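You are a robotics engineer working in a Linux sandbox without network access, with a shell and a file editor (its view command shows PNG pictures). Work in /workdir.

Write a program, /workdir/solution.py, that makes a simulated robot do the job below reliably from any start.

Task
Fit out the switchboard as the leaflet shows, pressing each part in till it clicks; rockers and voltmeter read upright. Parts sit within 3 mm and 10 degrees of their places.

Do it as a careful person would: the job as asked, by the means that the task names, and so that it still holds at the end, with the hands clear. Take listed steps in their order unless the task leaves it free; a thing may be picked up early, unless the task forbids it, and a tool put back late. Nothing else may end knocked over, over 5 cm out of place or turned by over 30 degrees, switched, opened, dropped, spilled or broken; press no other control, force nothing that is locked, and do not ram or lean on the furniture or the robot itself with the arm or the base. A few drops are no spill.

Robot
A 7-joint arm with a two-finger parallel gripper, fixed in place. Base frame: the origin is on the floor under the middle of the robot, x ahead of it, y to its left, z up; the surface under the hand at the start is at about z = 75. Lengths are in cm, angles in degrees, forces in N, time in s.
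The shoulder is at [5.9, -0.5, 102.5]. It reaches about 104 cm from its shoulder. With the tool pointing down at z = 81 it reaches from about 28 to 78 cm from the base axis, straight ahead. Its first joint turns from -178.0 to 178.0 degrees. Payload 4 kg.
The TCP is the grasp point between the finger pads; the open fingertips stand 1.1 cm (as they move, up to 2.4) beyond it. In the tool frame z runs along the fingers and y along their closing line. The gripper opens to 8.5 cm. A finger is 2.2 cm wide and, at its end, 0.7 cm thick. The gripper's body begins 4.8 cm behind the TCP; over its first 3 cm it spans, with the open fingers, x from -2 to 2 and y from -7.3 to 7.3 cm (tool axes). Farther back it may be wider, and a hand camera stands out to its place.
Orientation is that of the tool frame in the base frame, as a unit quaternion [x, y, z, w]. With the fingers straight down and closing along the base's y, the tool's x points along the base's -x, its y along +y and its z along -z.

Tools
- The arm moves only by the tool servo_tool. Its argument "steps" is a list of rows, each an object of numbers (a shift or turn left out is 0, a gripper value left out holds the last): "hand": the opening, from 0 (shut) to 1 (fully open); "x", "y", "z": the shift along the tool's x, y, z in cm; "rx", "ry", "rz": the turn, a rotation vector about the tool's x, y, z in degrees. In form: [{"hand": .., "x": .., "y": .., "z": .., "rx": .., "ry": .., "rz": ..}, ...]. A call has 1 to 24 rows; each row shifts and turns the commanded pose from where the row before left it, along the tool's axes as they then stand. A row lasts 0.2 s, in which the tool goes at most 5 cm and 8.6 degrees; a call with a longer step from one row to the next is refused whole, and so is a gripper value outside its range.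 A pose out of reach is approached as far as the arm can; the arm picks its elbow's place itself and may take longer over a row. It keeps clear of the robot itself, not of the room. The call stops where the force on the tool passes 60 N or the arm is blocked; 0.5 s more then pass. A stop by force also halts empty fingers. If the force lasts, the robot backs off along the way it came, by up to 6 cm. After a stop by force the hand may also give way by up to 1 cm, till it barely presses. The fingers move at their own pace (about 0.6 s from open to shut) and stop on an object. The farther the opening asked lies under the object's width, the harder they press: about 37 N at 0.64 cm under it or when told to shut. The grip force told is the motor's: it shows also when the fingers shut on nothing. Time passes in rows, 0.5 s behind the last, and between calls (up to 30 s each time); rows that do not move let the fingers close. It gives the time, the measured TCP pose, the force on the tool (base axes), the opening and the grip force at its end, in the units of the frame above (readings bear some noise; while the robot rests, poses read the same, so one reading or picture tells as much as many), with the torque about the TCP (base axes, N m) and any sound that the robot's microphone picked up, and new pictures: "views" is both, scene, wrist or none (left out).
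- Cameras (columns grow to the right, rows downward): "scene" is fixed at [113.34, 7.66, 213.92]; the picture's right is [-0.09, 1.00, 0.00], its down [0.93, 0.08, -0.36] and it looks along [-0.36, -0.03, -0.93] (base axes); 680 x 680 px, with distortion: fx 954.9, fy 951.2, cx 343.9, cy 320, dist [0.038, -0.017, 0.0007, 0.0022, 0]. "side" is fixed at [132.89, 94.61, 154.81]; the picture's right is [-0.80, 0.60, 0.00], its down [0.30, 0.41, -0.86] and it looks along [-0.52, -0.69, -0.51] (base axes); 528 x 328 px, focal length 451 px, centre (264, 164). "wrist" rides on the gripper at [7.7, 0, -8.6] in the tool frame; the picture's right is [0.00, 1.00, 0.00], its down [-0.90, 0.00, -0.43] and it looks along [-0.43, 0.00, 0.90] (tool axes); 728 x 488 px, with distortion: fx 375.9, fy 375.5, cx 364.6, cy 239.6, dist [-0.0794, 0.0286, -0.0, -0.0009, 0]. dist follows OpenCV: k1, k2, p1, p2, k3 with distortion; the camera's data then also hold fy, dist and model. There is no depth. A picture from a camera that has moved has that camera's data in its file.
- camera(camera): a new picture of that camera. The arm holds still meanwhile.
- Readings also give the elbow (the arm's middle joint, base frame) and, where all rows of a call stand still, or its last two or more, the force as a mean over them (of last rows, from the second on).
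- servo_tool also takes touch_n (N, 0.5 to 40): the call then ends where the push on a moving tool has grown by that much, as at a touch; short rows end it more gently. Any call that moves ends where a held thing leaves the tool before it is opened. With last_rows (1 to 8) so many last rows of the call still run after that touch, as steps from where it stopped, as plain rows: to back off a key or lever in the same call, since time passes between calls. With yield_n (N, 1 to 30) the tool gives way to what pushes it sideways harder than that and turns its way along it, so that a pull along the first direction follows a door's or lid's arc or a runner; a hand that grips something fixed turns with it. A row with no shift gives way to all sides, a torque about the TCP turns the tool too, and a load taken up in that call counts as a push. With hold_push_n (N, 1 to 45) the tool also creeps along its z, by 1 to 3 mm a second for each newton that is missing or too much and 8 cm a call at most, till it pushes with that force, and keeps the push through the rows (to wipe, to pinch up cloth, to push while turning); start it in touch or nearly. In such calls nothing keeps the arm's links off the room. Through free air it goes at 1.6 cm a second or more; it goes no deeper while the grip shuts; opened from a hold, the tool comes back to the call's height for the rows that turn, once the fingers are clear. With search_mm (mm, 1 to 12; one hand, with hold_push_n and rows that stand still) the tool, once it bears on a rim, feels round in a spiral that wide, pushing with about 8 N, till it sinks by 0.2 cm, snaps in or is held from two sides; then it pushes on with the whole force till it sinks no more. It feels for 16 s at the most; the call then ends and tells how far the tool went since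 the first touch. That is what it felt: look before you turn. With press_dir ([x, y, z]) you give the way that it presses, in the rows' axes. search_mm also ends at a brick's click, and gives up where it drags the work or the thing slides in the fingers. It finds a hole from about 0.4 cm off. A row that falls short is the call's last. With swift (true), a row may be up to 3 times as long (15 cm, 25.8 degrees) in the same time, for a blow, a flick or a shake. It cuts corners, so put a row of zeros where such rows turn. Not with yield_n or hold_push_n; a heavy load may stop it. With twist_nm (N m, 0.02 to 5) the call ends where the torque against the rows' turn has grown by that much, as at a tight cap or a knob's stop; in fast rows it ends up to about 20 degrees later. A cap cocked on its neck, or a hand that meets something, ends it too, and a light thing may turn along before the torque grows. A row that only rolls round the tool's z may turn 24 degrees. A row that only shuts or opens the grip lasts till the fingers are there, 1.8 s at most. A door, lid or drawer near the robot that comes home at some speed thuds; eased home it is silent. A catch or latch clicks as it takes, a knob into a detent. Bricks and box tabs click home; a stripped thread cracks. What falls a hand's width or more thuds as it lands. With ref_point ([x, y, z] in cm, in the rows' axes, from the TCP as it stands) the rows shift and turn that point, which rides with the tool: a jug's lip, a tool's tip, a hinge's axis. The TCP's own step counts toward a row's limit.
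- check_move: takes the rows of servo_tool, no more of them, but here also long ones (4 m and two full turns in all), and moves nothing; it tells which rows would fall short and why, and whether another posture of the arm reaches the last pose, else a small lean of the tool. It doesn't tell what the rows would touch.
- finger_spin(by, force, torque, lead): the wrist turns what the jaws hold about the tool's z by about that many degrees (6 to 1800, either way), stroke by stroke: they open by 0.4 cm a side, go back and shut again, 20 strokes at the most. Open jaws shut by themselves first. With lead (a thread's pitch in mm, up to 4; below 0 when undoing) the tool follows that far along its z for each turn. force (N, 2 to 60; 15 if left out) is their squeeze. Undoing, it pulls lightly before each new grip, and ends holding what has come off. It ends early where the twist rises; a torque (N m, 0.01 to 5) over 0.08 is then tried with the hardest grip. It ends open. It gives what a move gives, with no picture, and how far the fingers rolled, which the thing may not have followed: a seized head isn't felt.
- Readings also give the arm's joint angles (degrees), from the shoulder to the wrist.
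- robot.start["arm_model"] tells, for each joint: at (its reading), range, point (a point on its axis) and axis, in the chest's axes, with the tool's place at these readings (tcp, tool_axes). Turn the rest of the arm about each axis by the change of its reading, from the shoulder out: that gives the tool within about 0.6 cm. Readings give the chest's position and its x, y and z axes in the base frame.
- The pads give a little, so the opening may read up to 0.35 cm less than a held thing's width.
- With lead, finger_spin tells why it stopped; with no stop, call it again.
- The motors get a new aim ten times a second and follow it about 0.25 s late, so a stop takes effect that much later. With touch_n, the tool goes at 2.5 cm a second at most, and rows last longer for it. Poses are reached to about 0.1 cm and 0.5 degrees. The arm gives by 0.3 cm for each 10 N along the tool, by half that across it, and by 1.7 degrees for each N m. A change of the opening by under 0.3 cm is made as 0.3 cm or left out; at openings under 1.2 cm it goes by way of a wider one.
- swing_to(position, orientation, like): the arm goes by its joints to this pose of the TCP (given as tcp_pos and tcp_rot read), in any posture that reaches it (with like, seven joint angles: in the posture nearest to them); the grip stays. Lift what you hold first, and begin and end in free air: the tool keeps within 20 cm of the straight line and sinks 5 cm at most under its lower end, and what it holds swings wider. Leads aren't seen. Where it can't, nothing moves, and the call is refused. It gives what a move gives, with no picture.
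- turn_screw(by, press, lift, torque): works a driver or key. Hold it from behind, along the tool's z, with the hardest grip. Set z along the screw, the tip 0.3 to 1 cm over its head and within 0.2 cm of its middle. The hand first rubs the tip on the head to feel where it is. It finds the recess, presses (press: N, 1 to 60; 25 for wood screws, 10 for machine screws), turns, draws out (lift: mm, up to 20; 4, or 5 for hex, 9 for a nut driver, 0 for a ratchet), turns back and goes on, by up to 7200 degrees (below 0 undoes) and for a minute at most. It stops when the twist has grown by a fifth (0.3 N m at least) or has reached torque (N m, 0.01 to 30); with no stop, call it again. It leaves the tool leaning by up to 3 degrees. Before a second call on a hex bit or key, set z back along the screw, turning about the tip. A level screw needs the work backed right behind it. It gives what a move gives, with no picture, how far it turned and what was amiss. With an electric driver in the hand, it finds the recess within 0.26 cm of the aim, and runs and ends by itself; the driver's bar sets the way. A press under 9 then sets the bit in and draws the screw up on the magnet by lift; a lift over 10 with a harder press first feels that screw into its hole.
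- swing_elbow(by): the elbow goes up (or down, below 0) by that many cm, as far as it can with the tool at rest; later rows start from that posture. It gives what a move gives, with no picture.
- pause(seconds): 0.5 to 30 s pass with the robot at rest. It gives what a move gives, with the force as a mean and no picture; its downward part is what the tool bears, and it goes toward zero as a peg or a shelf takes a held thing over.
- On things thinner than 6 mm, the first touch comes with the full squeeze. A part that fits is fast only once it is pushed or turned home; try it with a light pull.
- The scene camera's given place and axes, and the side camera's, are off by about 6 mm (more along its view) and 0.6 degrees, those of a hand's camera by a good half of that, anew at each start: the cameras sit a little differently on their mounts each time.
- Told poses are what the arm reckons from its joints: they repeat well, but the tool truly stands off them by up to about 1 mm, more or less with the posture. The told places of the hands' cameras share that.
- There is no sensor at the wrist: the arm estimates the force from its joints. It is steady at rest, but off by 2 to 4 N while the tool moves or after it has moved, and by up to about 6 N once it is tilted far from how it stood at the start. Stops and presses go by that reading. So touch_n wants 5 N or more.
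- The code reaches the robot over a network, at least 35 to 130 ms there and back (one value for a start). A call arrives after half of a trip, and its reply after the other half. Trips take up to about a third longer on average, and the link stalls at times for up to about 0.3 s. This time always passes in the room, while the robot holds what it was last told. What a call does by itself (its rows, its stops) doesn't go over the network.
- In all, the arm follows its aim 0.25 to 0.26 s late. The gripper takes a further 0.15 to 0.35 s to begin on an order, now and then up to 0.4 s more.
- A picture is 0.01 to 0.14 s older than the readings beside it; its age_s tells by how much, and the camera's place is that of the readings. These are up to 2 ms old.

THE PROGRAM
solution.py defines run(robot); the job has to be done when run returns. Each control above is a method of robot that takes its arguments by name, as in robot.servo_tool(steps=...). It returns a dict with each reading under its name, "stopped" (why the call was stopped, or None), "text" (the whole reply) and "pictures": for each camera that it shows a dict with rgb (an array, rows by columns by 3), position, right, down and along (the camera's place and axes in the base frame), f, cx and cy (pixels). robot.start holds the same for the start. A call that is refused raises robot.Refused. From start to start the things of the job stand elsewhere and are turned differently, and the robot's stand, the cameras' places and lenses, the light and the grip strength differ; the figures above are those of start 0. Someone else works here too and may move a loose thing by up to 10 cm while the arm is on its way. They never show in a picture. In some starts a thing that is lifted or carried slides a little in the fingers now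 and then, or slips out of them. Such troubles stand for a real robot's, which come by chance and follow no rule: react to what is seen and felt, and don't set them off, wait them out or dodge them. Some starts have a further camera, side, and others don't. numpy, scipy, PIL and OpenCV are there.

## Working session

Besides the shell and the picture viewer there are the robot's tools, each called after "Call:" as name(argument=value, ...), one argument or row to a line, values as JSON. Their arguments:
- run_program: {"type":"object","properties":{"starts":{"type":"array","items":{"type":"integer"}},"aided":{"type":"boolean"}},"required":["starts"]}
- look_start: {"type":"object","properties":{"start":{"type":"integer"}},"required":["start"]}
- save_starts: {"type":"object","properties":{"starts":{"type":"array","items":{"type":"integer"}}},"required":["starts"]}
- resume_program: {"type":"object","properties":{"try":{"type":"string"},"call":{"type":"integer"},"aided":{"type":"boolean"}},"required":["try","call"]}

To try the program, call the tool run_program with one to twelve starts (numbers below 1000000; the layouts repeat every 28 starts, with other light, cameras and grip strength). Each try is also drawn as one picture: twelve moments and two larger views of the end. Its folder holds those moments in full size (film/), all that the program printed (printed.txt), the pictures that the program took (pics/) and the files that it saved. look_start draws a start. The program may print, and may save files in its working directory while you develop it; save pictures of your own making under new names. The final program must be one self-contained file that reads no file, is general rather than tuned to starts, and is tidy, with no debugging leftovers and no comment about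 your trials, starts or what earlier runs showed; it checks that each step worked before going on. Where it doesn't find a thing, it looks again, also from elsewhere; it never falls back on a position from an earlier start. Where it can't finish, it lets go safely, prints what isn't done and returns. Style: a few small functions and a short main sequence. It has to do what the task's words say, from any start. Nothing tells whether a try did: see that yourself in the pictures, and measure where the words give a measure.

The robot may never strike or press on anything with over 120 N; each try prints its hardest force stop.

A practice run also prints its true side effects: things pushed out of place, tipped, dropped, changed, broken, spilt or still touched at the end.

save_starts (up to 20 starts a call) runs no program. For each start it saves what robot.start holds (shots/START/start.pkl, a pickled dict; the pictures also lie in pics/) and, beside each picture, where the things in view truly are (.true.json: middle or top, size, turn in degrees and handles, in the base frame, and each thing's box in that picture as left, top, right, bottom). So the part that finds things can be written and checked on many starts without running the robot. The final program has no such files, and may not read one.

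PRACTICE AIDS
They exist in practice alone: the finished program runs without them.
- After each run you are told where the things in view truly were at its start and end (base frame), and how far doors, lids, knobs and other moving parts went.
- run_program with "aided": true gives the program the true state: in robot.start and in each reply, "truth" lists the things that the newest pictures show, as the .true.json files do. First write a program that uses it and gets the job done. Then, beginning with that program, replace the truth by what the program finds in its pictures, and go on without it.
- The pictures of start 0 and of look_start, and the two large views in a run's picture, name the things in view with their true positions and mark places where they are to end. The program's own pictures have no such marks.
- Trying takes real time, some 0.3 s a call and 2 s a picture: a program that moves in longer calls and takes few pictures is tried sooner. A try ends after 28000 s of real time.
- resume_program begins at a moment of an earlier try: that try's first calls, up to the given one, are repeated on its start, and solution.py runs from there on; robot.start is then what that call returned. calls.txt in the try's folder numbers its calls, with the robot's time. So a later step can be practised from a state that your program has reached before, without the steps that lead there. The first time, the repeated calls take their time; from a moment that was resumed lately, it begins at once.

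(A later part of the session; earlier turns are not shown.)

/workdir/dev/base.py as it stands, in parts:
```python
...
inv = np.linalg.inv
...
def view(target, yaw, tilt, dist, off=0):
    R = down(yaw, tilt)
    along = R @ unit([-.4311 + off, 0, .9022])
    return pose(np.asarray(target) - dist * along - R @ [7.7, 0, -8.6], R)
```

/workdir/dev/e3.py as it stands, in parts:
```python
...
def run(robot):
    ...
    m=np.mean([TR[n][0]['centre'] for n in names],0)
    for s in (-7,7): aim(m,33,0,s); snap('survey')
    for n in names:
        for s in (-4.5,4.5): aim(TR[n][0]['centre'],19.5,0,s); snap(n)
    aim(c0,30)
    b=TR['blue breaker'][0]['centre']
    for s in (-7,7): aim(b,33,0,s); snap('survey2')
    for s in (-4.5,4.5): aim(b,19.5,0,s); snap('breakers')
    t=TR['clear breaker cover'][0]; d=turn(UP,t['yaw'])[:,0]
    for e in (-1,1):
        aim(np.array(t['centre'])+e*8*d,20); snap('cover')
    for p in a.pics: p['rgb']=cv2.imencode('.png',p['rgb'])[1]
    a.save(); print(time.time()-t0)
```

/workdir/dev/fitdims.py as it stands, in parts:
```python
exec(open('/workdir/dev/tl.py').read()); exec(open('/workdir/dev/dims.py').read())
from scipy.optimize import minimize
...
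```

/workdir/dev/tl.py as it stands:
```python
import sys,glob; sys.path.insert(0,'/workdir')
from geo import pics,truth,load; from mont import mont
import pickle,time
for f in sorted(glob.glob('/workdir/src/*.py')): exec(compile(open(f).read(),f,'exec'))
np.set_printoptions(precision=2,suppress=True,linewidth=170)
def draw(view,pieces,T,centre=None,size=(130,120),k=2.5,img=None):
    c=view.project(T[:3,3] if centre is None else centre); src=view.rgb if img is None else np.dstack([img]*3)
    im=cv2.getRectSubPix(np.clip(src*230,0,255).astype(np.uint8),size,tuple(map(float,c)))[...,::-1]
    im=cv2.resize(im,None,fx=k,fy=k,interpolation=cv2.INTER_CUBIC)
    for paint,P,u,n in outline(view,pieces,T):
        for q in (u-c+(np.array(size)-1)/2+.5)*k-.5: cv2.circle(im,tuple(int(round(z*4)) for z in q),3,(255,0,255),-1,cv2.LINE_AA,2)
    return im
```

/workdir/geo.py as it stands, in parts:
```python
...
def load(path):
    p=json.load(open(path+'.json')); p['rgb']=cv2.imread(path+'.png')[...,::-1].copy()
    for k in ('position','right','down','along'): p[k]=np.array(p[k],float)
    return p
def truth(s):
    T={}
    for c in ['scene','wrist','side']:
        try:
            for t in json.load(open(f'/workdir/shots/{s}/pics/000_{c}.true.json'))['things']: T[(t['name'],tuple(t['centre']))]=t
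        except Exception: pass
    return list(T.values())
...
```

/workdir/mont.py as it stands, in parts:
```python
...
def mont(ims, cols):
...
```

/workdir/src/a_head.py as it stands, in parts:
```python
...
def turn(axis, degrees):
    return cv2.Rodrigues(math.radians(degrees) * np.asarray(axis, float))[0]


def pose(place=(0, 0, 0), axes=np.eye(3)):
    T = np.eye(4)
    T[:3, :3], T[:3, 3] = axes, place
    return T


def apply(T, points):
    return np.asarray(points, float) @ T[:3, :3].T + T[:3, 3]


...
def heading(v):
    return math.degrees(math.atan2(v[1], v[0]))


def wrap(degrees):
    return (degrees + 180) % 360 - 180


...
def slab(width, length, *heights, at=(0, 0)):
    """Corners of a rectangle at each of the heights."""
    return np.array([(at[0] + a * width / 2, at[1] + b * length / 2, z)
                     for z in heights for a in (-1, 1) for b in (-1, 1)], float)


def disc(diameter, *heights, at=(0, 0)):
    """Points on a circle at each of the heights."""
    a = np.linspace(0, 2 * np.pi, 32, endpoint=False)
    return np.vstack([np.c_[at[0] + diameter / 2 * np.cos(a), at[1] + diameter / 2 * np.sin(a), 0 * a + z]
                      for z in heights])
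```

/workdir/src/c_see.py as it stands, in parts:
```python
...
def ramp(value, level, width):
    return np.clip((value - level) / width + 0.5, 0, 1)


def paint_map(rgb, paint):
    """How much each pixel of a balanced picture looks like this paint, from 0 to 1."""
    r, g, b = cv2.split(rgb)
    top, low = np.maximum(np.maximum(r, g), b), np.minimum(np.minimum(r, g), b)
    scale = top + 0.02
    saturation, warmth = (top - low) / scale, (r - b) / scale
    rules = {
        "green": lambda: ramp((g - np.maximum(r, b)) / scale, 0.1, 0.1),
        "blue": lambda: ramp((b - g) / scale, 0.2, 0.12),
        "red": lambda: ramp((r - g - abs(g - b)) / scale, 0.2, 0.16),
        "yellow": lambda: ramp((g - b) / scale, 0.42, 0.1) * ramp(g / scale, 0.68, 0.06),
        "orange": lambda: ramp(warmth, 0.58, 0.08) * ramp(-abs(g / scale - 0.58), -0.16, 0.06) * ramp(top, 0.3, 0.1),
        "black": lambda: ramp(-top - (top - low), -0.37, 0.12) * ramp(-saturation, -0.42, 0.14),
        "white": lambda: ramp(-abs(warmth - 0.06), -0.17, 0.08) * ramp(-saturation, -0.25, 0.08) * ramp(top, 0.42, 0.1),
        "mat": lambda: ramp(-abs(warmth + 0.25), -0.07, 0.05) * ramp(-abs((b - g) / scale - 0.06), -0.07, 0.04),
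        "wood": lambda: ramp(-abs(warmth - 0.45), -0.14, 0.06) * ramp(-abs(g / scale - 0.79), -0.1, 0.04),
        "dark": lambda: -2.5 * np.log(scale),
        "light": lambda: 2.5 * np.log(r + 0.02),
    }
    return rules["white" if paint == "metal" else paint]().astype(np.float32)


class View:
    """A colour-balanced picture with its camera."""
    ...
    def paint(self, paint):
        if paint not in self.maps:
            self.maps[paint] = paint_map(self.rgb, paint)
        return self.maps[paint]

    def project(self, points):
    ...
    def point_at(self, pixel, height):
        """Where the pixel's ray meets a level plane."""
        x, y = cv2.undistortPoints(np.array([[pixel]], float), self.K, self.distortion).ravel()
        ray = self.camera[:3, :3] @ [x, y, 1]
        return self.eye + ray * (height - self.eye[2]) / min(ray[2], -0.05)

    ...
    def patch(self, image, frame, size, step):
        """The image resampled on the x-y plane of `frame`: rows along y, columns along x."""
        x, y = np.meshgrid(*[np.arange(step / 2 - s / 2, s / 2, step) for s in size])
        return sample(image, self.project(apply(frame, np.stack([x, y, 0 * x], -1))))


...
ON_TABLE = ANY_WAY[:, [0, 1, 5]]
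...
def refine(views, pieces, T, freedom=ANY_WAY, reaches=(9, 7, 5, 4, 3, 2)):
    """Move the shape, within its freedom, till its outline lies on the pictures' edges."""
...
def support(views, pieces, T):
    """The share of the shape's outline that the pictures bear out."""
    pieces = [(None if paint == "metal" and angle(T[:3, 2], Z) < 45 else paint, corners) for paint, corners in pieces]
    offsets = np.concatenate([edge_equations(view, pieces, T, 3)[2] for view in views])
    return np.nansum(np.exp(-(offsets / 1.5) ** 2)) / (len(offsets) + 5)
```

View /workdir/v/b.png

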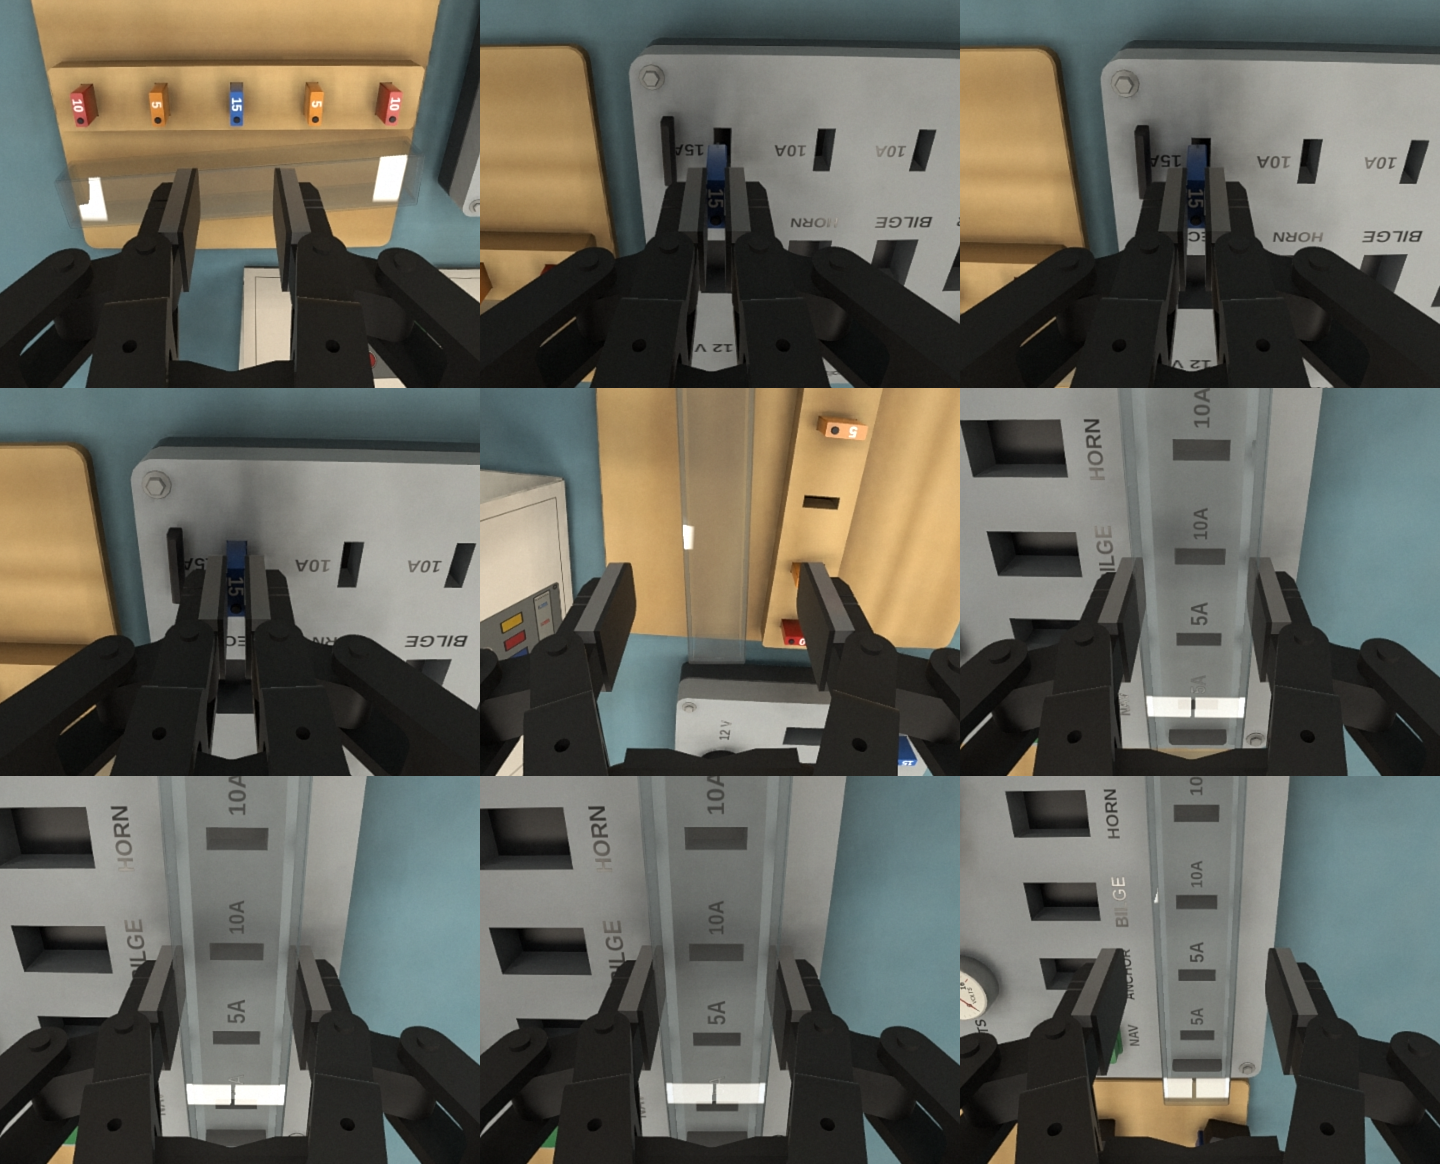

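```bash
cd /workdir && cat > src/b_parts.py <<'E'

# ---------------------------------------------------------------- the things of the job

TABLE, BOARD_TOP, HOLDER_TOP, PANEL = 75.0, 75.9, 77.35, 79.0
PITCH, ROCKER_ROW, BREAKER_ROW, ROUND_ROW = 4.4, 0.4, -6.4, 6.8    # places on the panel; its +y reads as up
LEAFLET_LEAN = turn(X, 63)

# A shape is a list of convex pieces, each a paint and its corners.
CASE = ([("light", np.vstack([disc(2, 0, at=(x, y)) for x in (-11.5, 11.5) for y in (-9.5, 9.5)]))]
        + [("dark", disc(2.96, 0.001, at=(x, ROUND_ROW))) for x in (-5, 5)]
        + [("dark", slab(2.12, 3.67, 0.001, at=(k * PITCH, ROCKER_ROW))) for k in range(-2, 3)]
        + [("dark", slab(0.76, 2.06, 0.001, at=(k * PITCH, BREAKER_ROW))) for k in range(-2, 3)])
LEAFLET = [("white", slab(42, 29.7, 0, 0.01, at=(0, 14.85)) @ LEAFLET_LEAN.T)]


@dataclass(eq=False)
class Part:
    """A part's own origin lies where it comes to bear, and its z points out of its seat."""
    name: str
    kind: str
    pieces: list
    grips: list          # each: the line the fingers close along, the width, and where pads can bear
    seat: tuple          # on the panel
    spins: tuple         # the turns about its z in which it may be seated
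    where: np.ndarray = None
    readable: bool = True    # False while it is not known which way up it reads
    seated: bool = False

    @property
    def corners(self):
        return np.vstack([corners for _, corners in self.pieces])

    @property
    def middle(self):
        return (self.corners.min(0) + self.corners.max(0)) / 2

    @property
    def centre(self):
        return apply(self.where, self.middle)

    @property
    def head(self):
        """The pieces that still show when it stands in a hole."""
        return [(paint, np.maximum(c, [-99, -99, 0])) for paint, c in self.pieces if c[:, 2].max() > 0]


def face(low, high):
    """Points spread over a face between two corners."""
    return np.array(list(itertools.product(*[np.unique(np.linspace(a, b, 7)) for a, b in zip(low, high)])))


def round_part(name, pieces, seat, spins):
    corners = np.vstack([c for _, c in pieces])
    low, (radius, _, top) = corners[:, 2].min(), corners.max(0)
    grips = [(turn(Z, a) @ X, 2 * radius, face((0, -0.2, 0.1), (0, 0.2, top - 0.05)) @ turn(Z, a).T) for a in range(0, 180, 15)]
    grips.append((Z, top - low, face((-0.9, -0.9, (top + low) / 2), (0.9, 0.9, (top + low) / 2))))
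    return Part(name, name, pieces, grips, seat, spins)


def rocker(colour, slot):
    paddle = np.vstack([slab(2.25, 3.95, 0.34), slab(2.25, 0, 1.05, at=(0, -1.97)), slab(2.25, 0.7, 1.5, at=(0, 1.62))])
    pieces = [("black", slab(2.1, 3.56, -1.78, 0)), (colour, slab(2.5, 4.36, 0, 0.34)), (colour, paddle)]
    grips = [(X, 2.4, face((0, -1.1, 0.3), (0, 1.1, 1.25))),
             (Y, 4.4, face((-1.2, 0, 0), (1.2, 0, 0.35))),
             (Z, 3.2, face((-1, -0.4, -0.2), (1, 1.7, -0.2)))]
    return Part(f"{colour} rocker", "rocker", pieces, grips, (slot * PITCH, ROCKER_ROW, 0), (0,))


def breaker(colour, slot):
    grips = [(X, 0.7, face((0, -0.95, 0.3), (0, 0.95, 1.8))), (Y, 2.0, face((-0.3, 0, 0.3), (0.3, 0, 1.8)))]
    return Part(f"{colour} breaker", "breaker", [(colour, slab(0.7, 2, -1.45, 1.85))], grips,
                (slot * PITCH, BREAKER_ROW, 0), (0, 180))


def leaflet_parts():
    """The parts in the leaflet's order, each with its place."""
    any_spin, body = tuple(range(0, 360, 15)), ("black", disc(2.86, -1.76, 0))
    return [
        round_part("voltmeter", [body, ("metal", disc(3.7, 0, 1.2)), ("white", disc(3.5, 1.21))], (-5, ROUND_ROW, 0), (0,)),
        round_part("outlet", [body, ("black", disc(3.68, 0, 1.2))], (5, ROUND_ROW, 0), any_spin),
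        round_part("cap", [("red", disc(2.05, -0.85, 0)), ("red", disc(3.28, 0, 1.02))], (5, ROUND_ROW, 1.2), any_spin),
        *[rocker(colour, k - 2) for k, colour in enumerate(["green", "white", "blue", "red", "yellow"])],
        *[breaker(colour, k - 2) for k, colour in enumerate(["orange", "orange", "red", "red", "blue"])],
        Part("cover", "cover", [("dark", slab(23.3, 3.8, 0, 2.8))], [(Y, 3.8, face((-1.1, 0, 1), (1.1, 0, 2.7)))],
             (0, BREAKER_ROW, 0), (0, 180)),
    ]
E
cat > /tmp/m.py <<'E'
exec(open('/workdir/dev/tl.py').read())
ims=[]
for s in (0,2,6,10,13,27,9,18):
    v=View(load(f'shots/{s}/pics/000_scene'))
    T={t['name']:t for t in truth(s)}; c=T['clear breaker cover']
    F=pose(c['centre'],turn(Z,c['yaw']))
    rgb=v.patch(v.rgb,F,(44,24),.2)
    r,g,b=cv2.split(rgb)
    ims.append(np.clip(rgb[...,::-1]*255,0,255).astype(np.uint8))
    for m in ((r-b)*1.5+.5,v.patch(v.paint('mat'),F,(44,24),.2),v.patch(v.paint('wood'),F,(44,24),.2),v.patch(v.paint('orange'),F,(44,24),.2)): ims.append(np.clip(m*255,0,255).astype(np.uint8))
    print(s,rgb[60,[30,60,110,160,190]].round(2).tolist())
cv2.imwrite('v/b.png',cv2.resize(mont(ims,5),None,fx=1.4,fy=1.4))
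E
python /tmp/m.py
```

```text
0 [[0.4399999976158142, 0.550000011920929, 0.5899999737739563], [0.550000011920929, 0.47999998927116394, 0.38999998569488525], [0.5299999713897705, 0.46000000834465027, 0.3700000047683716], [0.5199999809265137, 0.44999998807907104, 0.36000001430511475], [0.4099999964237213, 0.5199999809265137, 0.550000011920929]]
2 [[0.0, 0.0, 0.0], [0.38999998569488525, 0.46000000834465027, 0.47999998927116394], [0.6000000238418579, 0.5400000214576721, 0.41999998688697815], [0.550000011920929, 0.47999998927116394, 0.38999998569488525], [0.6000000238418579, 0.5, 0.3400000035762787]]
6 [[0.4399999976158142, 0.5600000023841858, 0.6000000238418579], [0.6100000143051147, 0.550000011920929, 0.44999998807907104], [0.6100000143051147, 0.550000011920929, 0.4399999976158142], [0.38999998569488525, 0.44999998807907104, 0.4699999988079071], [0.4399999976158142, 0.5600000023841858, 0.6000000238418579]]
10 [[0.6899999976158142, 0.6899999976158142, 0.699999988079071], [0.5199999809265137, 0.46000000834465027, 0.3799999952316284], [0.5799999833106995, 0.5099999904632568, 0.4000000059604645], [0.6100000143051147, 0.5400000214576721, 0.4399999976158142], [0.4399999976158142, 0.550000011920929, 0.5899999737739563]]
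13 [[0.41999998688697815, 0.5199999809265137, 0.5600000023841858], [0.41999998688697815, 0.47999998927116394, 0.5099999904632568], [0.6100000143051147, 0.5199999809265137, 0.4099999964237213], [0.38999998569488525, 0.4699999988079071, 0.5], [0.36000001430511475, 0.46000000834465027, 0.5099999904632568]]
27 [[0.46000000834465027, 0.5799999833106995, 0.6200000047683716], [0.41999998688697815, 0.49000000953674316, 0.5199999809265137], [0.4099999964237213, 0.4699999988079071, 0.5], [0.3799999952316284, 0.4300000071525574, 0.44999998807907104], [0.4399999976158142, 0.5299999713897705, 0.5600000023841858]]
9 [[0.4399999976158142, 0.5400000214576721, 0.5799999833106995], [0.3700000047683716, 0.41999998688697815, 0.4399999976158142], [0.3499999940395355, 0.38999998569488525, 0.41999998688697815], [0.3400000035762787, 0.3799999952316284, 0.4099999964237213], [0.36000001430511475, 0.46000000834465027, 0.5]]
18 [[0.41999998688697815, 0.5199999809265137, 0.5699999928474426], [0.4000000059604645, 0.46000000834465027, 0.49000000953674316], [0.4000000059604645, 0.4699999988079071, 0.49000000953674316], [0.36000001430511475, 0.4300000071525574, 0.44999998807907104], [0.3499999940395355, 0.4300000071525574, 0.4699999988079071]]
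```

View /workdir/v/b.png

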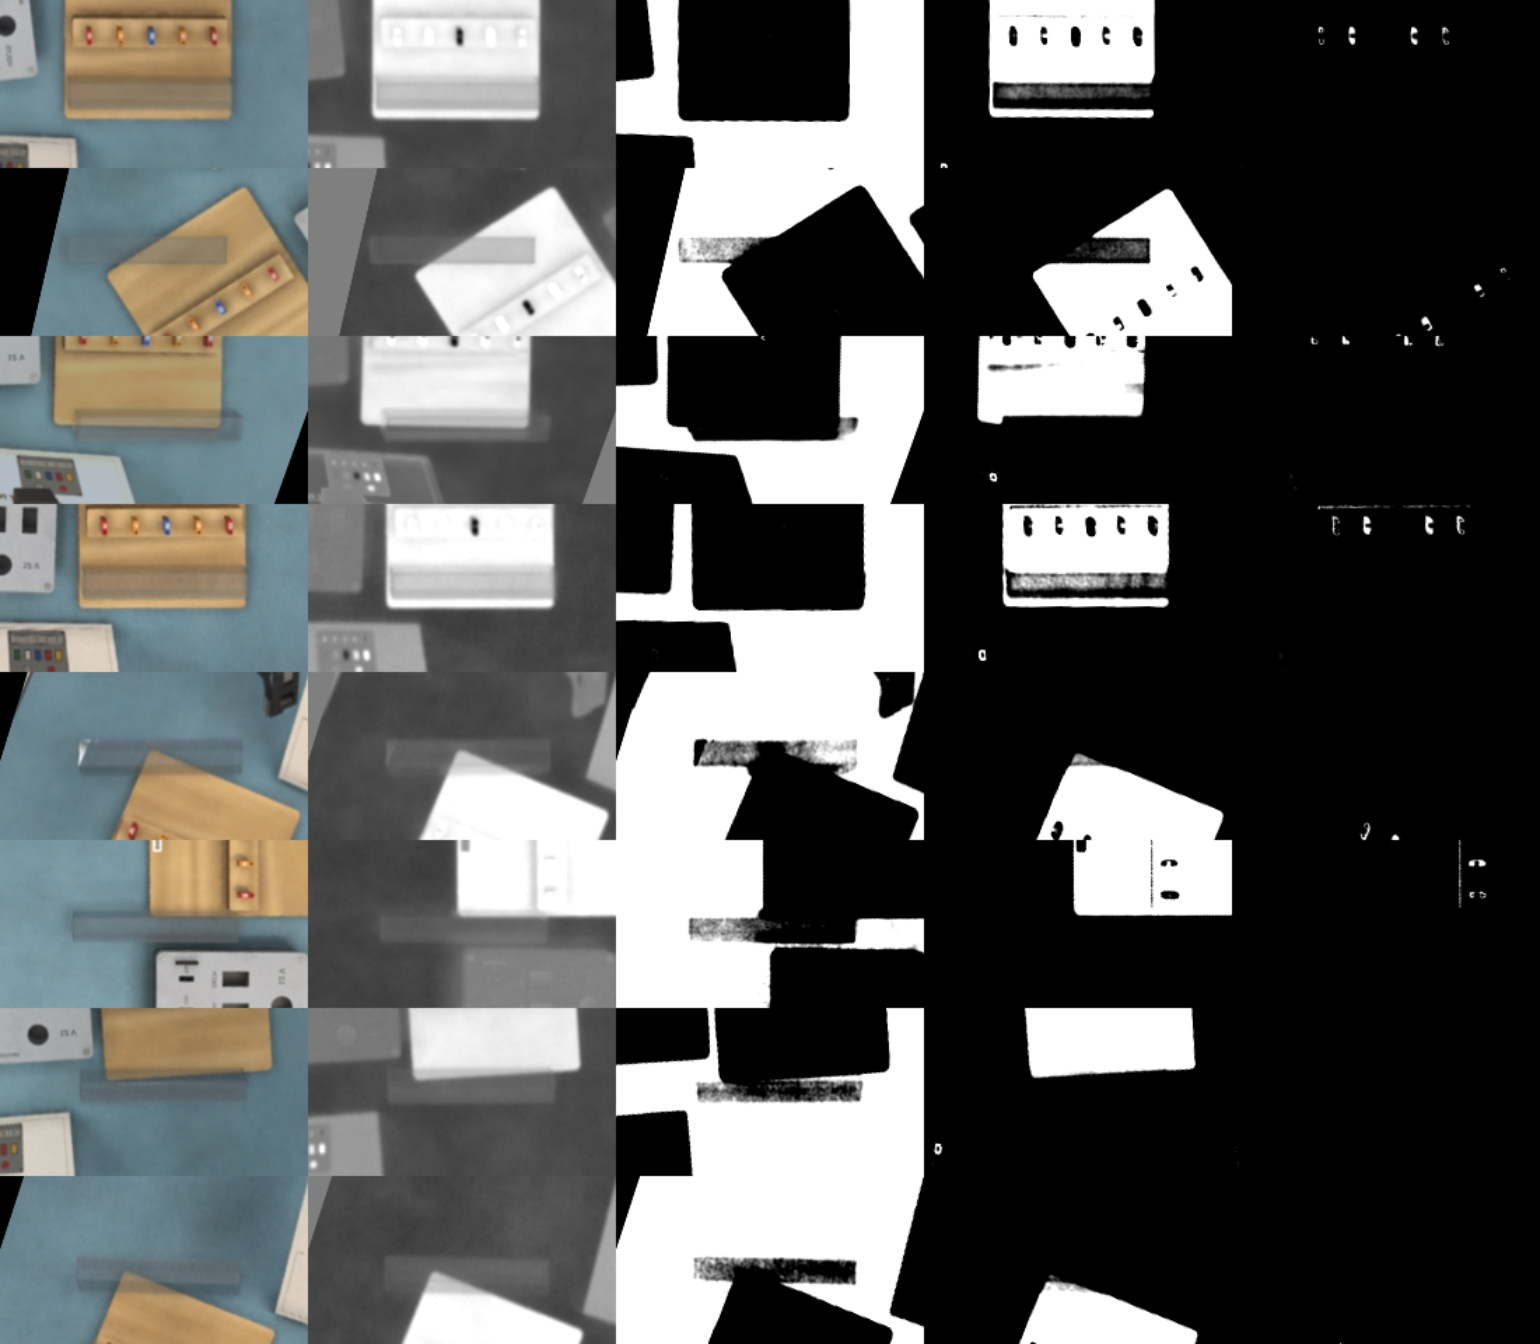

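Call:
save_starts(
  starts=[28,29,30,31,32,33,34,35,36,37,38,39,40,41,42,43,44,45,46,47],
)

```text
shots/28: start.pkl, pics/000_scene.true.json, pics/000_wrist.true.json, pics/000_side.true.json
shots/29: start.pkl, pics/000_scene.true.json, pics/000_wrist.true.json, pics/000_side.true.json
shots/30: start.pkl, pics/000_scene.true.json, pics/000_wrist.true.json, pics/000_side.true.json
shots/31: start.pkl, pics/000_scene.true.json, pics/000_wrist.true.json, pics/000_side.true.json
shots/32: start.pkl, pics/000_scene.true.json, pics/000_wrist.true.json, pics/000_side.true.json
shots/33: start.pkl, pics/000_scene.true.json, pics/000_wrist.true.json, pics/000_side.true.json
shots/34: start.pkl, pics/000_scene.true.json, pics/000_wrist.true.json, pics/000_side.true.json
shots/35: start.pkl, pics/000_scene.true.json, pics/000_wrist.true.json, pics/000_side.true.json
shots/36: start.pkl, pics/000_scene.true.json, pics/000_wrist.true.json, pics/000_side.true.json
shots/37: start.pkl, pics/000_scene.true.json, pics/000_wrist.true.json, pics/000_side.true.json
shots/38: start.pkl, pics/000_scene.true.json, pics/000_wrist.true.json, pics/000_side.true.json
shots/39: start.pkl, pics/000_scene.true.json, pics/000_wrist.true.json, pics/000_side.true.json
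shots/40: start.pkl, pics/000_scene.true.json, pics/000_wrist.true.json, pics/000_side.true.json
shots/41: start.pkl, pics/000_scene.true.json, pics/000_wrist.true.json, pics/000_side.true.json
shots/42: start.pkl, pics/000_scene.true.json, pics/000_wrist.true.json, pics/000_side.true.json
shots/43: start.pkl, pics/000_scene.true.json, pics/000_wrist.true.json, pics/000_side.true.json
shots/44: start.pkl, pics/000_scene.true.json, pics/000_wrist.true.json, pics/000_side.true.json
shots/45: start.pkl, pics/000_scene.true.json, pics/000_wrist.true.json, pics/000_side.true.json
shots/46: start.pkl, pics/000_scene.true.json, pics/000_wrist.true.json, pics/000_side.true.json
shots/47: start.pkl, pics/000_scene.true.json, pics/000_wrist.true.json, pics/000_side.true.json
```

Call:
save_starts(
  starts=[48,49,50,51,52,53,54,55,58,61,62,66,69,74,77,83],
)

```text
shots/48: start.pkl, pics/000_scene.true.json, pics/000_wrist.true.json, pics/000_side.true.json
shots/49: start.pkl, pics/000_scene.true.json, pics/000_wrist.true.json, pics/000_side.true.json
shots/50: start.pkl, pics/000_scene.true.json, pics/000_wrist.true.json, pics/000_side.true.json
shots/51: start.pkl, pics/000_scene.true.json, pics/000_wrist.true.json, pics/000_side.true.json
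shots/52: start.pkl, pics/000_scene.true.json, pics/000_wrist.true.json, pics/000_side.true.json
shots/53: start.pkl, pics/000_scene.true.json, pics/000_wrist.true.json, pics/000_side.true.json
shots/54: start.pkl, pics/000_scene.true.json, pics/000_wrist.true.json, pics/000_side.true.json
shots/55: start.pkl, pics/000_scene.true.json, pics/000_wrist.true.json, pics/000_side.true.json
shots/58: start.pkl, pics/000_scene.true.json, pics/000_wrist.true.json, pics/000_side.true.json
shots/61: start.pkl, pics/000_scene.true.json, pics/000_wrist.true.json, pics/000_side.true.json
shots/62: start.pkl, pics/000_scene.true.json, pics/000_wrist.true.json, pics/000_side.true.json
shots/66: start.pkl, pics/000_scene.true.json, pics/000_wrist.true.json, pics/000_side.true.json
shots/69: start.pkl, pics/000_scene.true.json, pics/000_wrist.true.json, pics/000_side.true.json
shots/74: start.pkl, pics/000_scene.true.json, pics/000_wrist.true.json, pics/000_side.true.json
shots/77: start.pkl, pics/000_scene.true.json, pics/000_wrist.true.json, pics/000_side.true.json
shots/83: start.pkl, pics/000_scene.true.json, pics/000_wrist.true.json, pics/000_side.true.json
```

```bash
cd /workdir && python - <<'E'
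s=open('src/c_see.py').read()
s=s.replace('''        "dark": lambda''','''        "clear": lambda: ramp(-colour_left(warmth), -0.84, 0.16) * ramp(colour_left(warmth), 0.35, 0.15) * ramp(top, 0.3, 0.1),
        "dark": lambda''')
s=s.replace('''def paint_map(''','''def colour_left(warmth):
    """The share of the bare wood's or mat's colour that each pixel has."""
    wood = warmth[(warmth > 0.36) & (warmth < 0.6)]
    return warmth / np.where(warmth > 0, np.median(wood) if wood.size > 2000 else 0.45, -0.25)


def paint_map(''')
open('src/c_see.py','w').write(s)
E
cat > src/d_find.py <<'E'


# ---------------------------------------------------------------- finding things

CASE_STENCIL = [(-1, slab(29, 25, 0)), (1, slab(25, 21, 0))] + [(-4, corners) for _, corners in CASE[1:]]
LEAFLET_STENCIL = [(-1, slab(50, 6, 0, at=(0, 1))), (1, slab(42, 4, 0, at=(0, 2)))]
COVER_STENCIL = [(-0.7, slab(27, 7.4, 0)), (1, slab(23.3, 4, 0))]
BOARD_STENCIL = [(-1, slab(26, 26, 0)), (1, slab(22, 22, 0))]


def matches(view, paint, stencil, height, yaws, count, apart=4, step=0.4):
    """Level poses, best first, where a stencil of weighted areas takes in most of the paint."""
    centre, size, reach = view.point_at(view.K[:2, 2], height), 130, round(27 / step)
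    chart, found = view.patch(view.paint(paint) * view.free, pose(centre), (size, size), step), []
    for yaw in yaws:
        kernel = np.zeros((2 * reach + 1,) * 2, np.float32)
        for weight, corners in stencil:
            cells = (corners @ turn(Z, yaw).T)[:, :2] / step + reach
            cv2.fillConvexPoly(kernel, cv2.convexHull(cells.round().astype(np.int32)), weight)
        score = cv2.filter2D(chart, -1, kernel, borderType=cv2.BORDER_CONSTANT)
        for _ in range(count):
            _, best, _, cell = cv2.minMaxLoc(score)
            found.append((best, pose(centre + [*((np.array(cell) + 0.5) * step - size / 2), 0], turn(Z, yaw))))
            cv2.circle(score, cell, round(apart / step), -1e9, -1)
    kept = []
    for best, T in sorted(found, key=lambda f: -f[0]):
        if best > 0 and len(kept) < count and all(norm(T[:3, 3] - K[:3, 3]) > apart for K in kept):
            kept.append(T)
    return kept


def best_fit(views, pieces, guesses, freedom, reaches=(7, 5, 4, 3, 2)):
    """The support and pose of the guess that the pictures bear out best once it is refined."""
    fits = [refine(views, pieces, T, freedom, reaches) for T in guesses]
    return max([(support(views, pieces, T), T) for T in fits], key=lambda fit: fit[0], default=(0, None))


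def find_case(view):
    guesses = matches(view, "white", CASE_STENCIL, PANEL, range(0, 360, 4), 2)
    return best_fit([view], CASE, [T @ pose(axes=turn(Z, a)) for T in guesses for a in (0, 180)], ON_TABLE)


def find_leaflet(view):
    return best_fit([view], LEAFLET, matches(view, "white", LEAFLET_STENCIL, TABLE + 0.2, range(0, 360, 3), 4), ON_TABLE)


def find_boards(view):
    return matches(view, "board", BOARD_STENCIL, BOARD_TOP, range(0, 90, 2), 2, apart=20)
E
python - <<'E'
s=open('/workdir/src/c_see.py').read()
s=s.replace('''        "wood": lambda: ramp(-abs(warmth - 0.45), -0.14, 0.06) * ramp(-abs(g / scale - 0.79), -0.1, 0.04),
''','''        "board": lambda: ramp(warmth, 0.22, 0.08) * ramp(top, 0.42, 0.1),
''')
open('/workdir/src/c_see.py','w').write(s)
E
cat > dev/t2.py <<'E'
exec(open('/workdir/dev/tl.py').read())
import os
ims=[]
for s in sorted(int(d) for d in os.listdir('shots')):
    v=View(load(f'shots/{s}/pics/000_scene')); t0=time.time()
    T={t['name']:t for t in truth(s)}
    sc,C=find_case(v); c=T['switchboard case']; off=C[:3,3]-[*c['centre'][:2],79]
    sl,L=find_leaflet(v); B=find_boards(v)
    K=matches(v,'clear',COVER_STENCIL,77.5,range(0,180,4),2); k=T['clear breaker cover']
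    l=T.get('switchboard leaflet')
    print(s,round(sc,2),off[:2],round(wrap(heading(C[:3,0])-c['yaw'])),'| leaf',round(sl,2),(apply(inv(L),l['centre']+off)[:2],round(wrap(heading(L[:3,0])-l['yaw']))) if l else '','| cover',(K[0][:3,3]-off-k['centre'])[:2],round(wrap(2*(heading(K[0][:3,0])-k['yaw']))/2),round(time.time()-t0,1))
    im=np.clip(v.rgb*255,0,255).astype(np.uint8)[...,::-1].copy()
    for TT,pts in [(C,slab(25,21,0)),(L,LEAFLET[0][1]),(K[0],slab(23.3,3.8,0))]+[(b,slab(22,22,0)) for b in B]:
        cv2.polylines(im,[cv2.convexHull(v.project(apply(TT,pts)).astype(np.int32))],True,(255,0,255),2)
    ims.append(cv2.resize(im,(220,220),interpolation=cv2.INTER_AREA))
cv2.imwrite('v/b.png',mont(ims,8))
E
python dev/t2.py
```

```text
0 0.94 [-1.01 -0.66] 0 | leaf 0.63 (array([0.07, 9.39]), 0) | cover [-0.6  -0.36] 2 1.6
1 0.96 [-0.34 -1.33] 0 | leaf 0.42 (array([18.41, 23.33]), -68) | cover [-0.45 -0.03] -1 1.6
2 0.97 [-0.02  1.18] 0 | leaf 0.6 (array([0.03, 9.61]), 0) | cover [0.22 0.25] -2 1.6
3 0.96 [-0.29  0.46] 0 | leaf 0.83 (array([-38.13, -65.27]), -91) | cover [-1.9  -1.83] -1 1.6
4 0.98 [ 0.79 -0.22] 0 | leaf 0.8 (array([-38.26, -53.55]), -88) | cover [-0.19  0.5 ] 1 1.6
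5 0.96 [-0.94  0.05] 0 | leaf 0.72 (array([-23.15, -56.28]), -90) | cover [-0.51 -0.04] 1 1.6
6 0.91 [-0.55  0.35] 0 | leaf 0.64 (array([0.23, 9.41]), 0) | cover [-0.49  0.14] -1 1.6
7 0.98 [ 0.34 -1.28] -1 | leaf 0.82 (array([-0.33,  9.53]), -1) | cover [-0.09 -0.1 ] 1 1.6
8 0.74 [-0.13  0.02] 0 | leaf 0.36 (array([-12.85,  22.31]), 85) | cover [0.11 0.96] -2 1.6
9 0.96 [0.56 0.91] -1 | leaf 0.56 (array([-0.37,  9.33]), 0) | cover [0.54 0.22] -1 1.6
10 0.96 [0.83 1.23] 0 | leaf 0.34  | cover [-0.54 -0.03] 0 1.6
11 0.95 [0.54 0.18] 0 | leaf 0.94 (array([-20.13, -59.97]), -90) | cover [0.21 0.22] 0 1.6
12 0.97 [-1.63  0.33] 0 | leaf 0.7 (array([-16.37, -60.47]), -91) | cover [0.18 0.09] -2 1.6
13 0.97 [-0.85 -0.2 ] 0 | leaf 0.59  | cover [-0.1   0.02] 2 1.6
14 0.97 [-1.   0.5] 1 | leaf 0.73 (array([0.33, 9.49]), 1) | cover [-0.56 -0.13] -1 1.6
15 0.87 [ 0.27 -1.49] 0 | leaf 0.56 (array([-0.38,  9.34]), -1) | cover [-0.33  0.43] 1 1.6
16 0.88 [ 0.87 -0.68] 0 | leaf 0.87 (array([-31.21, -58.25]), -90) | cover [-0.37  0.87] 1 1.6
17 0.98 [-0.08 -0.11] 0 | leaf 0.64 (array([-0.1 ,  9.57]), -1) | cover [-0.23 -0.22] -2 1.6
18 0.91 [ 0.21 -1.76] 0 | leaf 0.53  | cover [ 0.08 -0.14] -3 1.6
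19 0.98 [-0.25  0.46] 0 | leaf 0.49 (array([-15.68,  22.63]), 78) | cover [-0.2  -0.57] 1 1.6
20 0.97 [ 0.2  -0.61] 0 | leaf 0.74 (array([-23.  , -69.64]), -88) | cover [-0.38 -0.44] 2 1.6
21 0.97 [ 1.11 -0.75] 0 | leaf 0.36 (array([10.1, 22.9]), -75) | cover [-0.57 -0.2 ] -1 1.6
22 0.95 [0.55 0.42] 0 | leaf 0.84 (array([-19.23, -60.12]), -90) | cover [-0.67 -0.22] 0 1.6
23 0.97 [-0.06  0.67] 0 | leaf 0.58 (array([-0.2,  9.5]), 0) | cover [-0.48 -0.04] -1 1.6
24 0.76 [-2.3   0.67] 0 | leaf 0.0 (array([-6.85, 20.31]), 177) | cover [-0.51  0.8 ] 1 1.6
25 0.97 [-0.39  0.06] -1 | leaf 0.61 (array([-0.29,  9.54]), -1) | cover [-0.12  0.53] 0 1.6
26 0.87 [0.6  0.75] 0 | leaf 0.97 (array([-30.44, -60.75]), -90) | cover [-0.3   0.62] 0 1.6
27 0.8 [-0.1  -0.66] 0 | leaf 0.85  | cover [-0.12 -0.17] -1 1.6
28 0.77 [-0.08 -0.38] 0 | leaf 0.61 (array([0.13, 9.38]), 0) | cover [-0.1  -0.81] 2 1.6
29 0.85 [-1.22 -0.13] 0 | leaf 0.64 (array([0.13, 9.19]), 1) | cover [-0.89  0.56] -1 1.6
30 0.82 [-0.22  0.32] 0 | leaf 0.82 (array([-30.52, -62.62]), -91) | cover [0.43 1.01] -2 1.6
31 0.68 [0.38 0.97] 0 | leaf 0.61 (array([-0.21,  9.06]), 0) | cover [-0.61  0.49] -1 1.6
32 0.95 [0.22 0.32] 0 | leaf 0.59 (array([-0.11,  9.66]), 0) | cover [-0.31  0.06] -3 1.6
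33 0.97 [ 0.51 -0.59] 0 | leaf 0.63 (array([-0.19,  9.59]), 0) | cover [-0.1  0.5] 1 1.6
34 0.93 [-1.33  0.54] 0 | leaf 0.59 (array([-0.17,  9.28]), 0) | cover [0.01 0.3 ] -1 1.6
35 0.96 [-0.93 -1.02] 0 | leaf 0.94 (array([-16.4 , -61.15]), -88) | cover [-0.42  0.42] 1 1.6
36 0.98 [-1.28  0.75] 0 | leaf 0.52 (array([-0.02,  9.56]), 0) | cover [-0.26  0.25] -2 1.6
37 0.86 [-0.48  0.2 ] 0 | leaf 0.65 (array([-0.11,  9.39]), 0) | cover [-0.02  0.34] -1 1.6
38 0.91 [0.04 0.49] 0 | leaf 0.68 (array([0.07, 9.5 ]), 0) | cover [-0.24  0.53] 0 1.6
39 0.89 [-1.35 -0.33] 1 | leaf 0.68  | cover [-0.74  0.53] 0 1.6
40 0.98 [0.43 0.16] 0 | leaf 0.7  | cover [0.3  0.05] -2 1.6
41 0.93 [-0.17  0.63] -1 | leaf 0.65 (array([-0.37,  9.41]), 0) | cover [0.61 0.39] -2 1.6
42 0.98 [0.32 0.35] 0 | leaf 0.68 (array([-0.06,  9.51]), 0) | cover [-0.17 -0.41] -1 1.6
43 0.93 [0.72 0.86] 0 | leaf 0.5 (array([-0.01,  9.73]), 0) | cover [0.11 0.21] 1 1.6
44 0.96 [1.14 0.62] 0 | leaf 0.96  | cover [-37.53 -48.73] 49 1.5
45 0.91 [ 0.25 -0.42] 1 | leaf 0.64 (array([0.21, 9.47]), 0) | cover [-0.28  0.29] -2 1.6
46 0.85 [-1.05 -0.01] 0 | leaf 0.65 (array([-0.26,  9.12]), 0) | cover [-0.04  0.92] 1 1.6
47 0.91 [0.86 0.71] -1 | leaf 0.96 (array([-50.42, -55.75]), -89) | cover [-0.06 -0.14] 1 1.6
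48 0.93 [ 0.41 -0.39] -1 | leaf 0.62  | cover [-0.21 -0.2 ] -2 1.6
49 0.96 [0.31 0.64] 0 | leaf 0.36 (array([-15.65,  22.56]), 76) | cover [-0.49  0.35] -1 1.6
50 0.93 [0.96 0.22] 0 | leaf 0.43 (array([-12.18,  22.14]), 81) | cover [-0.7  -0.14] 0 1.6
51 0.91 [0.5 0. ] 0 | leaf 0.67 (array([-0.06,  9.4 ]), 1) | cover [-0.42  0.15] -1 1.6
52 0.91 [1.3 1.1] 0 | leaf 0.4  | cover [-0.74  0.15] 1 1.6
53 0.94 [-0.22 -1.22] 0 | leaf 0.78  | cover [-0.39  0.51] 0 1.6
54 0.97 [ 0.06 -1.67] 0 | leaf 0.41 (array([ 1.12, 19.02]), 180) | cover [0.18 0.36] 0 1.7
55 0.97 [ 0.14 -1.13] 0 | leaf 0.72 (array([-0.04,  9.39]), 0) | cover [-0.34 -0.44] -1 1.6
58 0.71 [0.03 0.28] 1 | leaf 0.51 (array([0.09, 9.16]), 0) | cover [-0.01  1.27] 2 1.6
61 0.96 [-0.47 -0.76] 1 | leaf 0.65 (array([0.31, 9.45]), 1) | cover [-0.81  0.29] 1 1.7
62 0.74 [ 0.26 -0.02] 0 | leaf 0.57  | cover [-0.3   0.28] -1 1.6
66 0.95 [0.31 0.19] 1 | leaf 0.25 (array([-1.29, 19.11]), -179) | cover [-0.47 -0.26] 0 1.6
69 0.87 [-1.68  0.4 ] 0 | leaf 0.64 (array([0.16, 9.25]), 1) | cover [0.07 0.63] 2 1.6
74 0.92 [-0.82 -1.11] -1 | leaf 0.73  | cover [0.1  0.25] 1 1.6
77 0.93 [-0.54 -0.39] -1 | leaf 0.68 (array([-0.34,  9.33]), -1) | cover [-0.05 -0.26] -1 1.6
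83 0.95 [0.47 0.31] 0 | leaf 0.62  | cover [-63.68  25.39] -89 1.6
```

```bash
cd /workdir && python - <<'E'
s=open('src/d_find.py').read()
s=s.replace('''def matches(view, paint, stencil, height, yaws, count, apart=4, step=0.4):
    """Level poses, best first, where a stencil of weighted areas takes in most of the paint."""
    centre, size, reach = view.point_at(view.K[:2, 2], height), 130, round(27 / step)
''','''def matches(view, paint, stencil, centre, size, yaws, count, apart=4, step=0.4):
    """Level poses round the centre, best first, where a stencil of weighted areas takes in most of the paint."""
    reach = round(27 / step)
''')
s=s.replace('''matches(view, "white", CASE_STENCIL, PANEL, range(0, 360, 4), 2)''','''matches(view, "white", CASE_STENCIL, view.point_at(view.K[:2, 2], PANEL), 130, range(0, 360, 4), 2)''')
s=s.replace('''def find_leaflet(view):
    return best_fit([view], LEAFLET, matches(view, "white", LEAFLET_STENCIL, TABLE + 0.2, range(0, 360, 3), 4), ON_TABLE)


def find_boards(view):
    return matches(view, "board", BOARD_STENCIL, BOARD_TOP, range(0, 90, 2), 2, apart=20)
''','''def find_leaflet(view, case):
    """It stands between the robot and the case, and faces the case."""
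    yaws = heading(case[:3, 3]) + 90 + np.arange(-45, 46, 3)
    guesses = matches(view, "white", LEAFLET_STENCIL, [*0.7 * case[:2, 3], TABLE + 0.2], 80, yaws, 2)
    return best_fit([view], LEAFLET, guesses, ON_TABLE)


def find_boards(view, case):
    return matches(view, "board", BOARD_STENCIL, [*case[:2, 3], BOARD_TOP], 100, range(0, 90, 2), 2, apart=20)
''')
s=s.replace('LEAFLET_STENCIL = [(-1, slab(50, 6, 0, at=(0, 1)))','LEAFLET_STENCIL = [(-2, slab(50, 6, 0, at=(0, 1)))')
open('src/d_find.py','w').write(s)
s=open('dev/t2.py').read()
s=s.replace('find_leaflet(v); B=find_boards(v)','find_leaflet(v,C); B=find_boards(v,C)').replace("COVER_STENCIL,77.5,","COVER_STENCIL,[*C[:2,3],77.5],120,")
s=s.replace("    print(s,","    if sl<.45 or (l and abs(apply(inv(L),l['centre']+off)[1]-9.4)>.6) or norm((K[0][:3,3]-off-k['centre'])[:2])>1.5: print(s,")
open('dev/t2.py','w').write(s)
E
python dev/t2.py
```

```text
Traceback (most recent call last):
  File "/workdir/dev/t2.py", line 8, in <module>
    sl,L=find_leaflet(v,C); B=find_boards(v,C)
         ~~~~~~~~~~~~^^^^^
  File "/workdir/src/d_find.py", line 46, in find_leaflet
    guesses = matches(view, "white", LEAFLET_STENCIL, [*0.7 * case[:2, 3], TABLE + 0.2], 80, yaws, 2)
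  File "/workdir/src/d_find.py", line 23, in matches
    found.append((best, pose(centre + [*((np.array(cell) + 0.5) * step - size / 2), 0], turn(Z, yaw))))
                        ~~~~^^^^^^^^^^^^^^^^^^^^^^^^^^^^^^^^^^^^^^^^^^^^^^^^^^^^^^^^^^^^^^^^^^^^^^^^^
  File "/workdir/src/a_head.py", line 32, in pose
    T[:3, :3], T[:3, 3] = axes, place
               ~^^^^^^^
ValueError: could not broadcast input array from shape (6,) into shape (3,)
```

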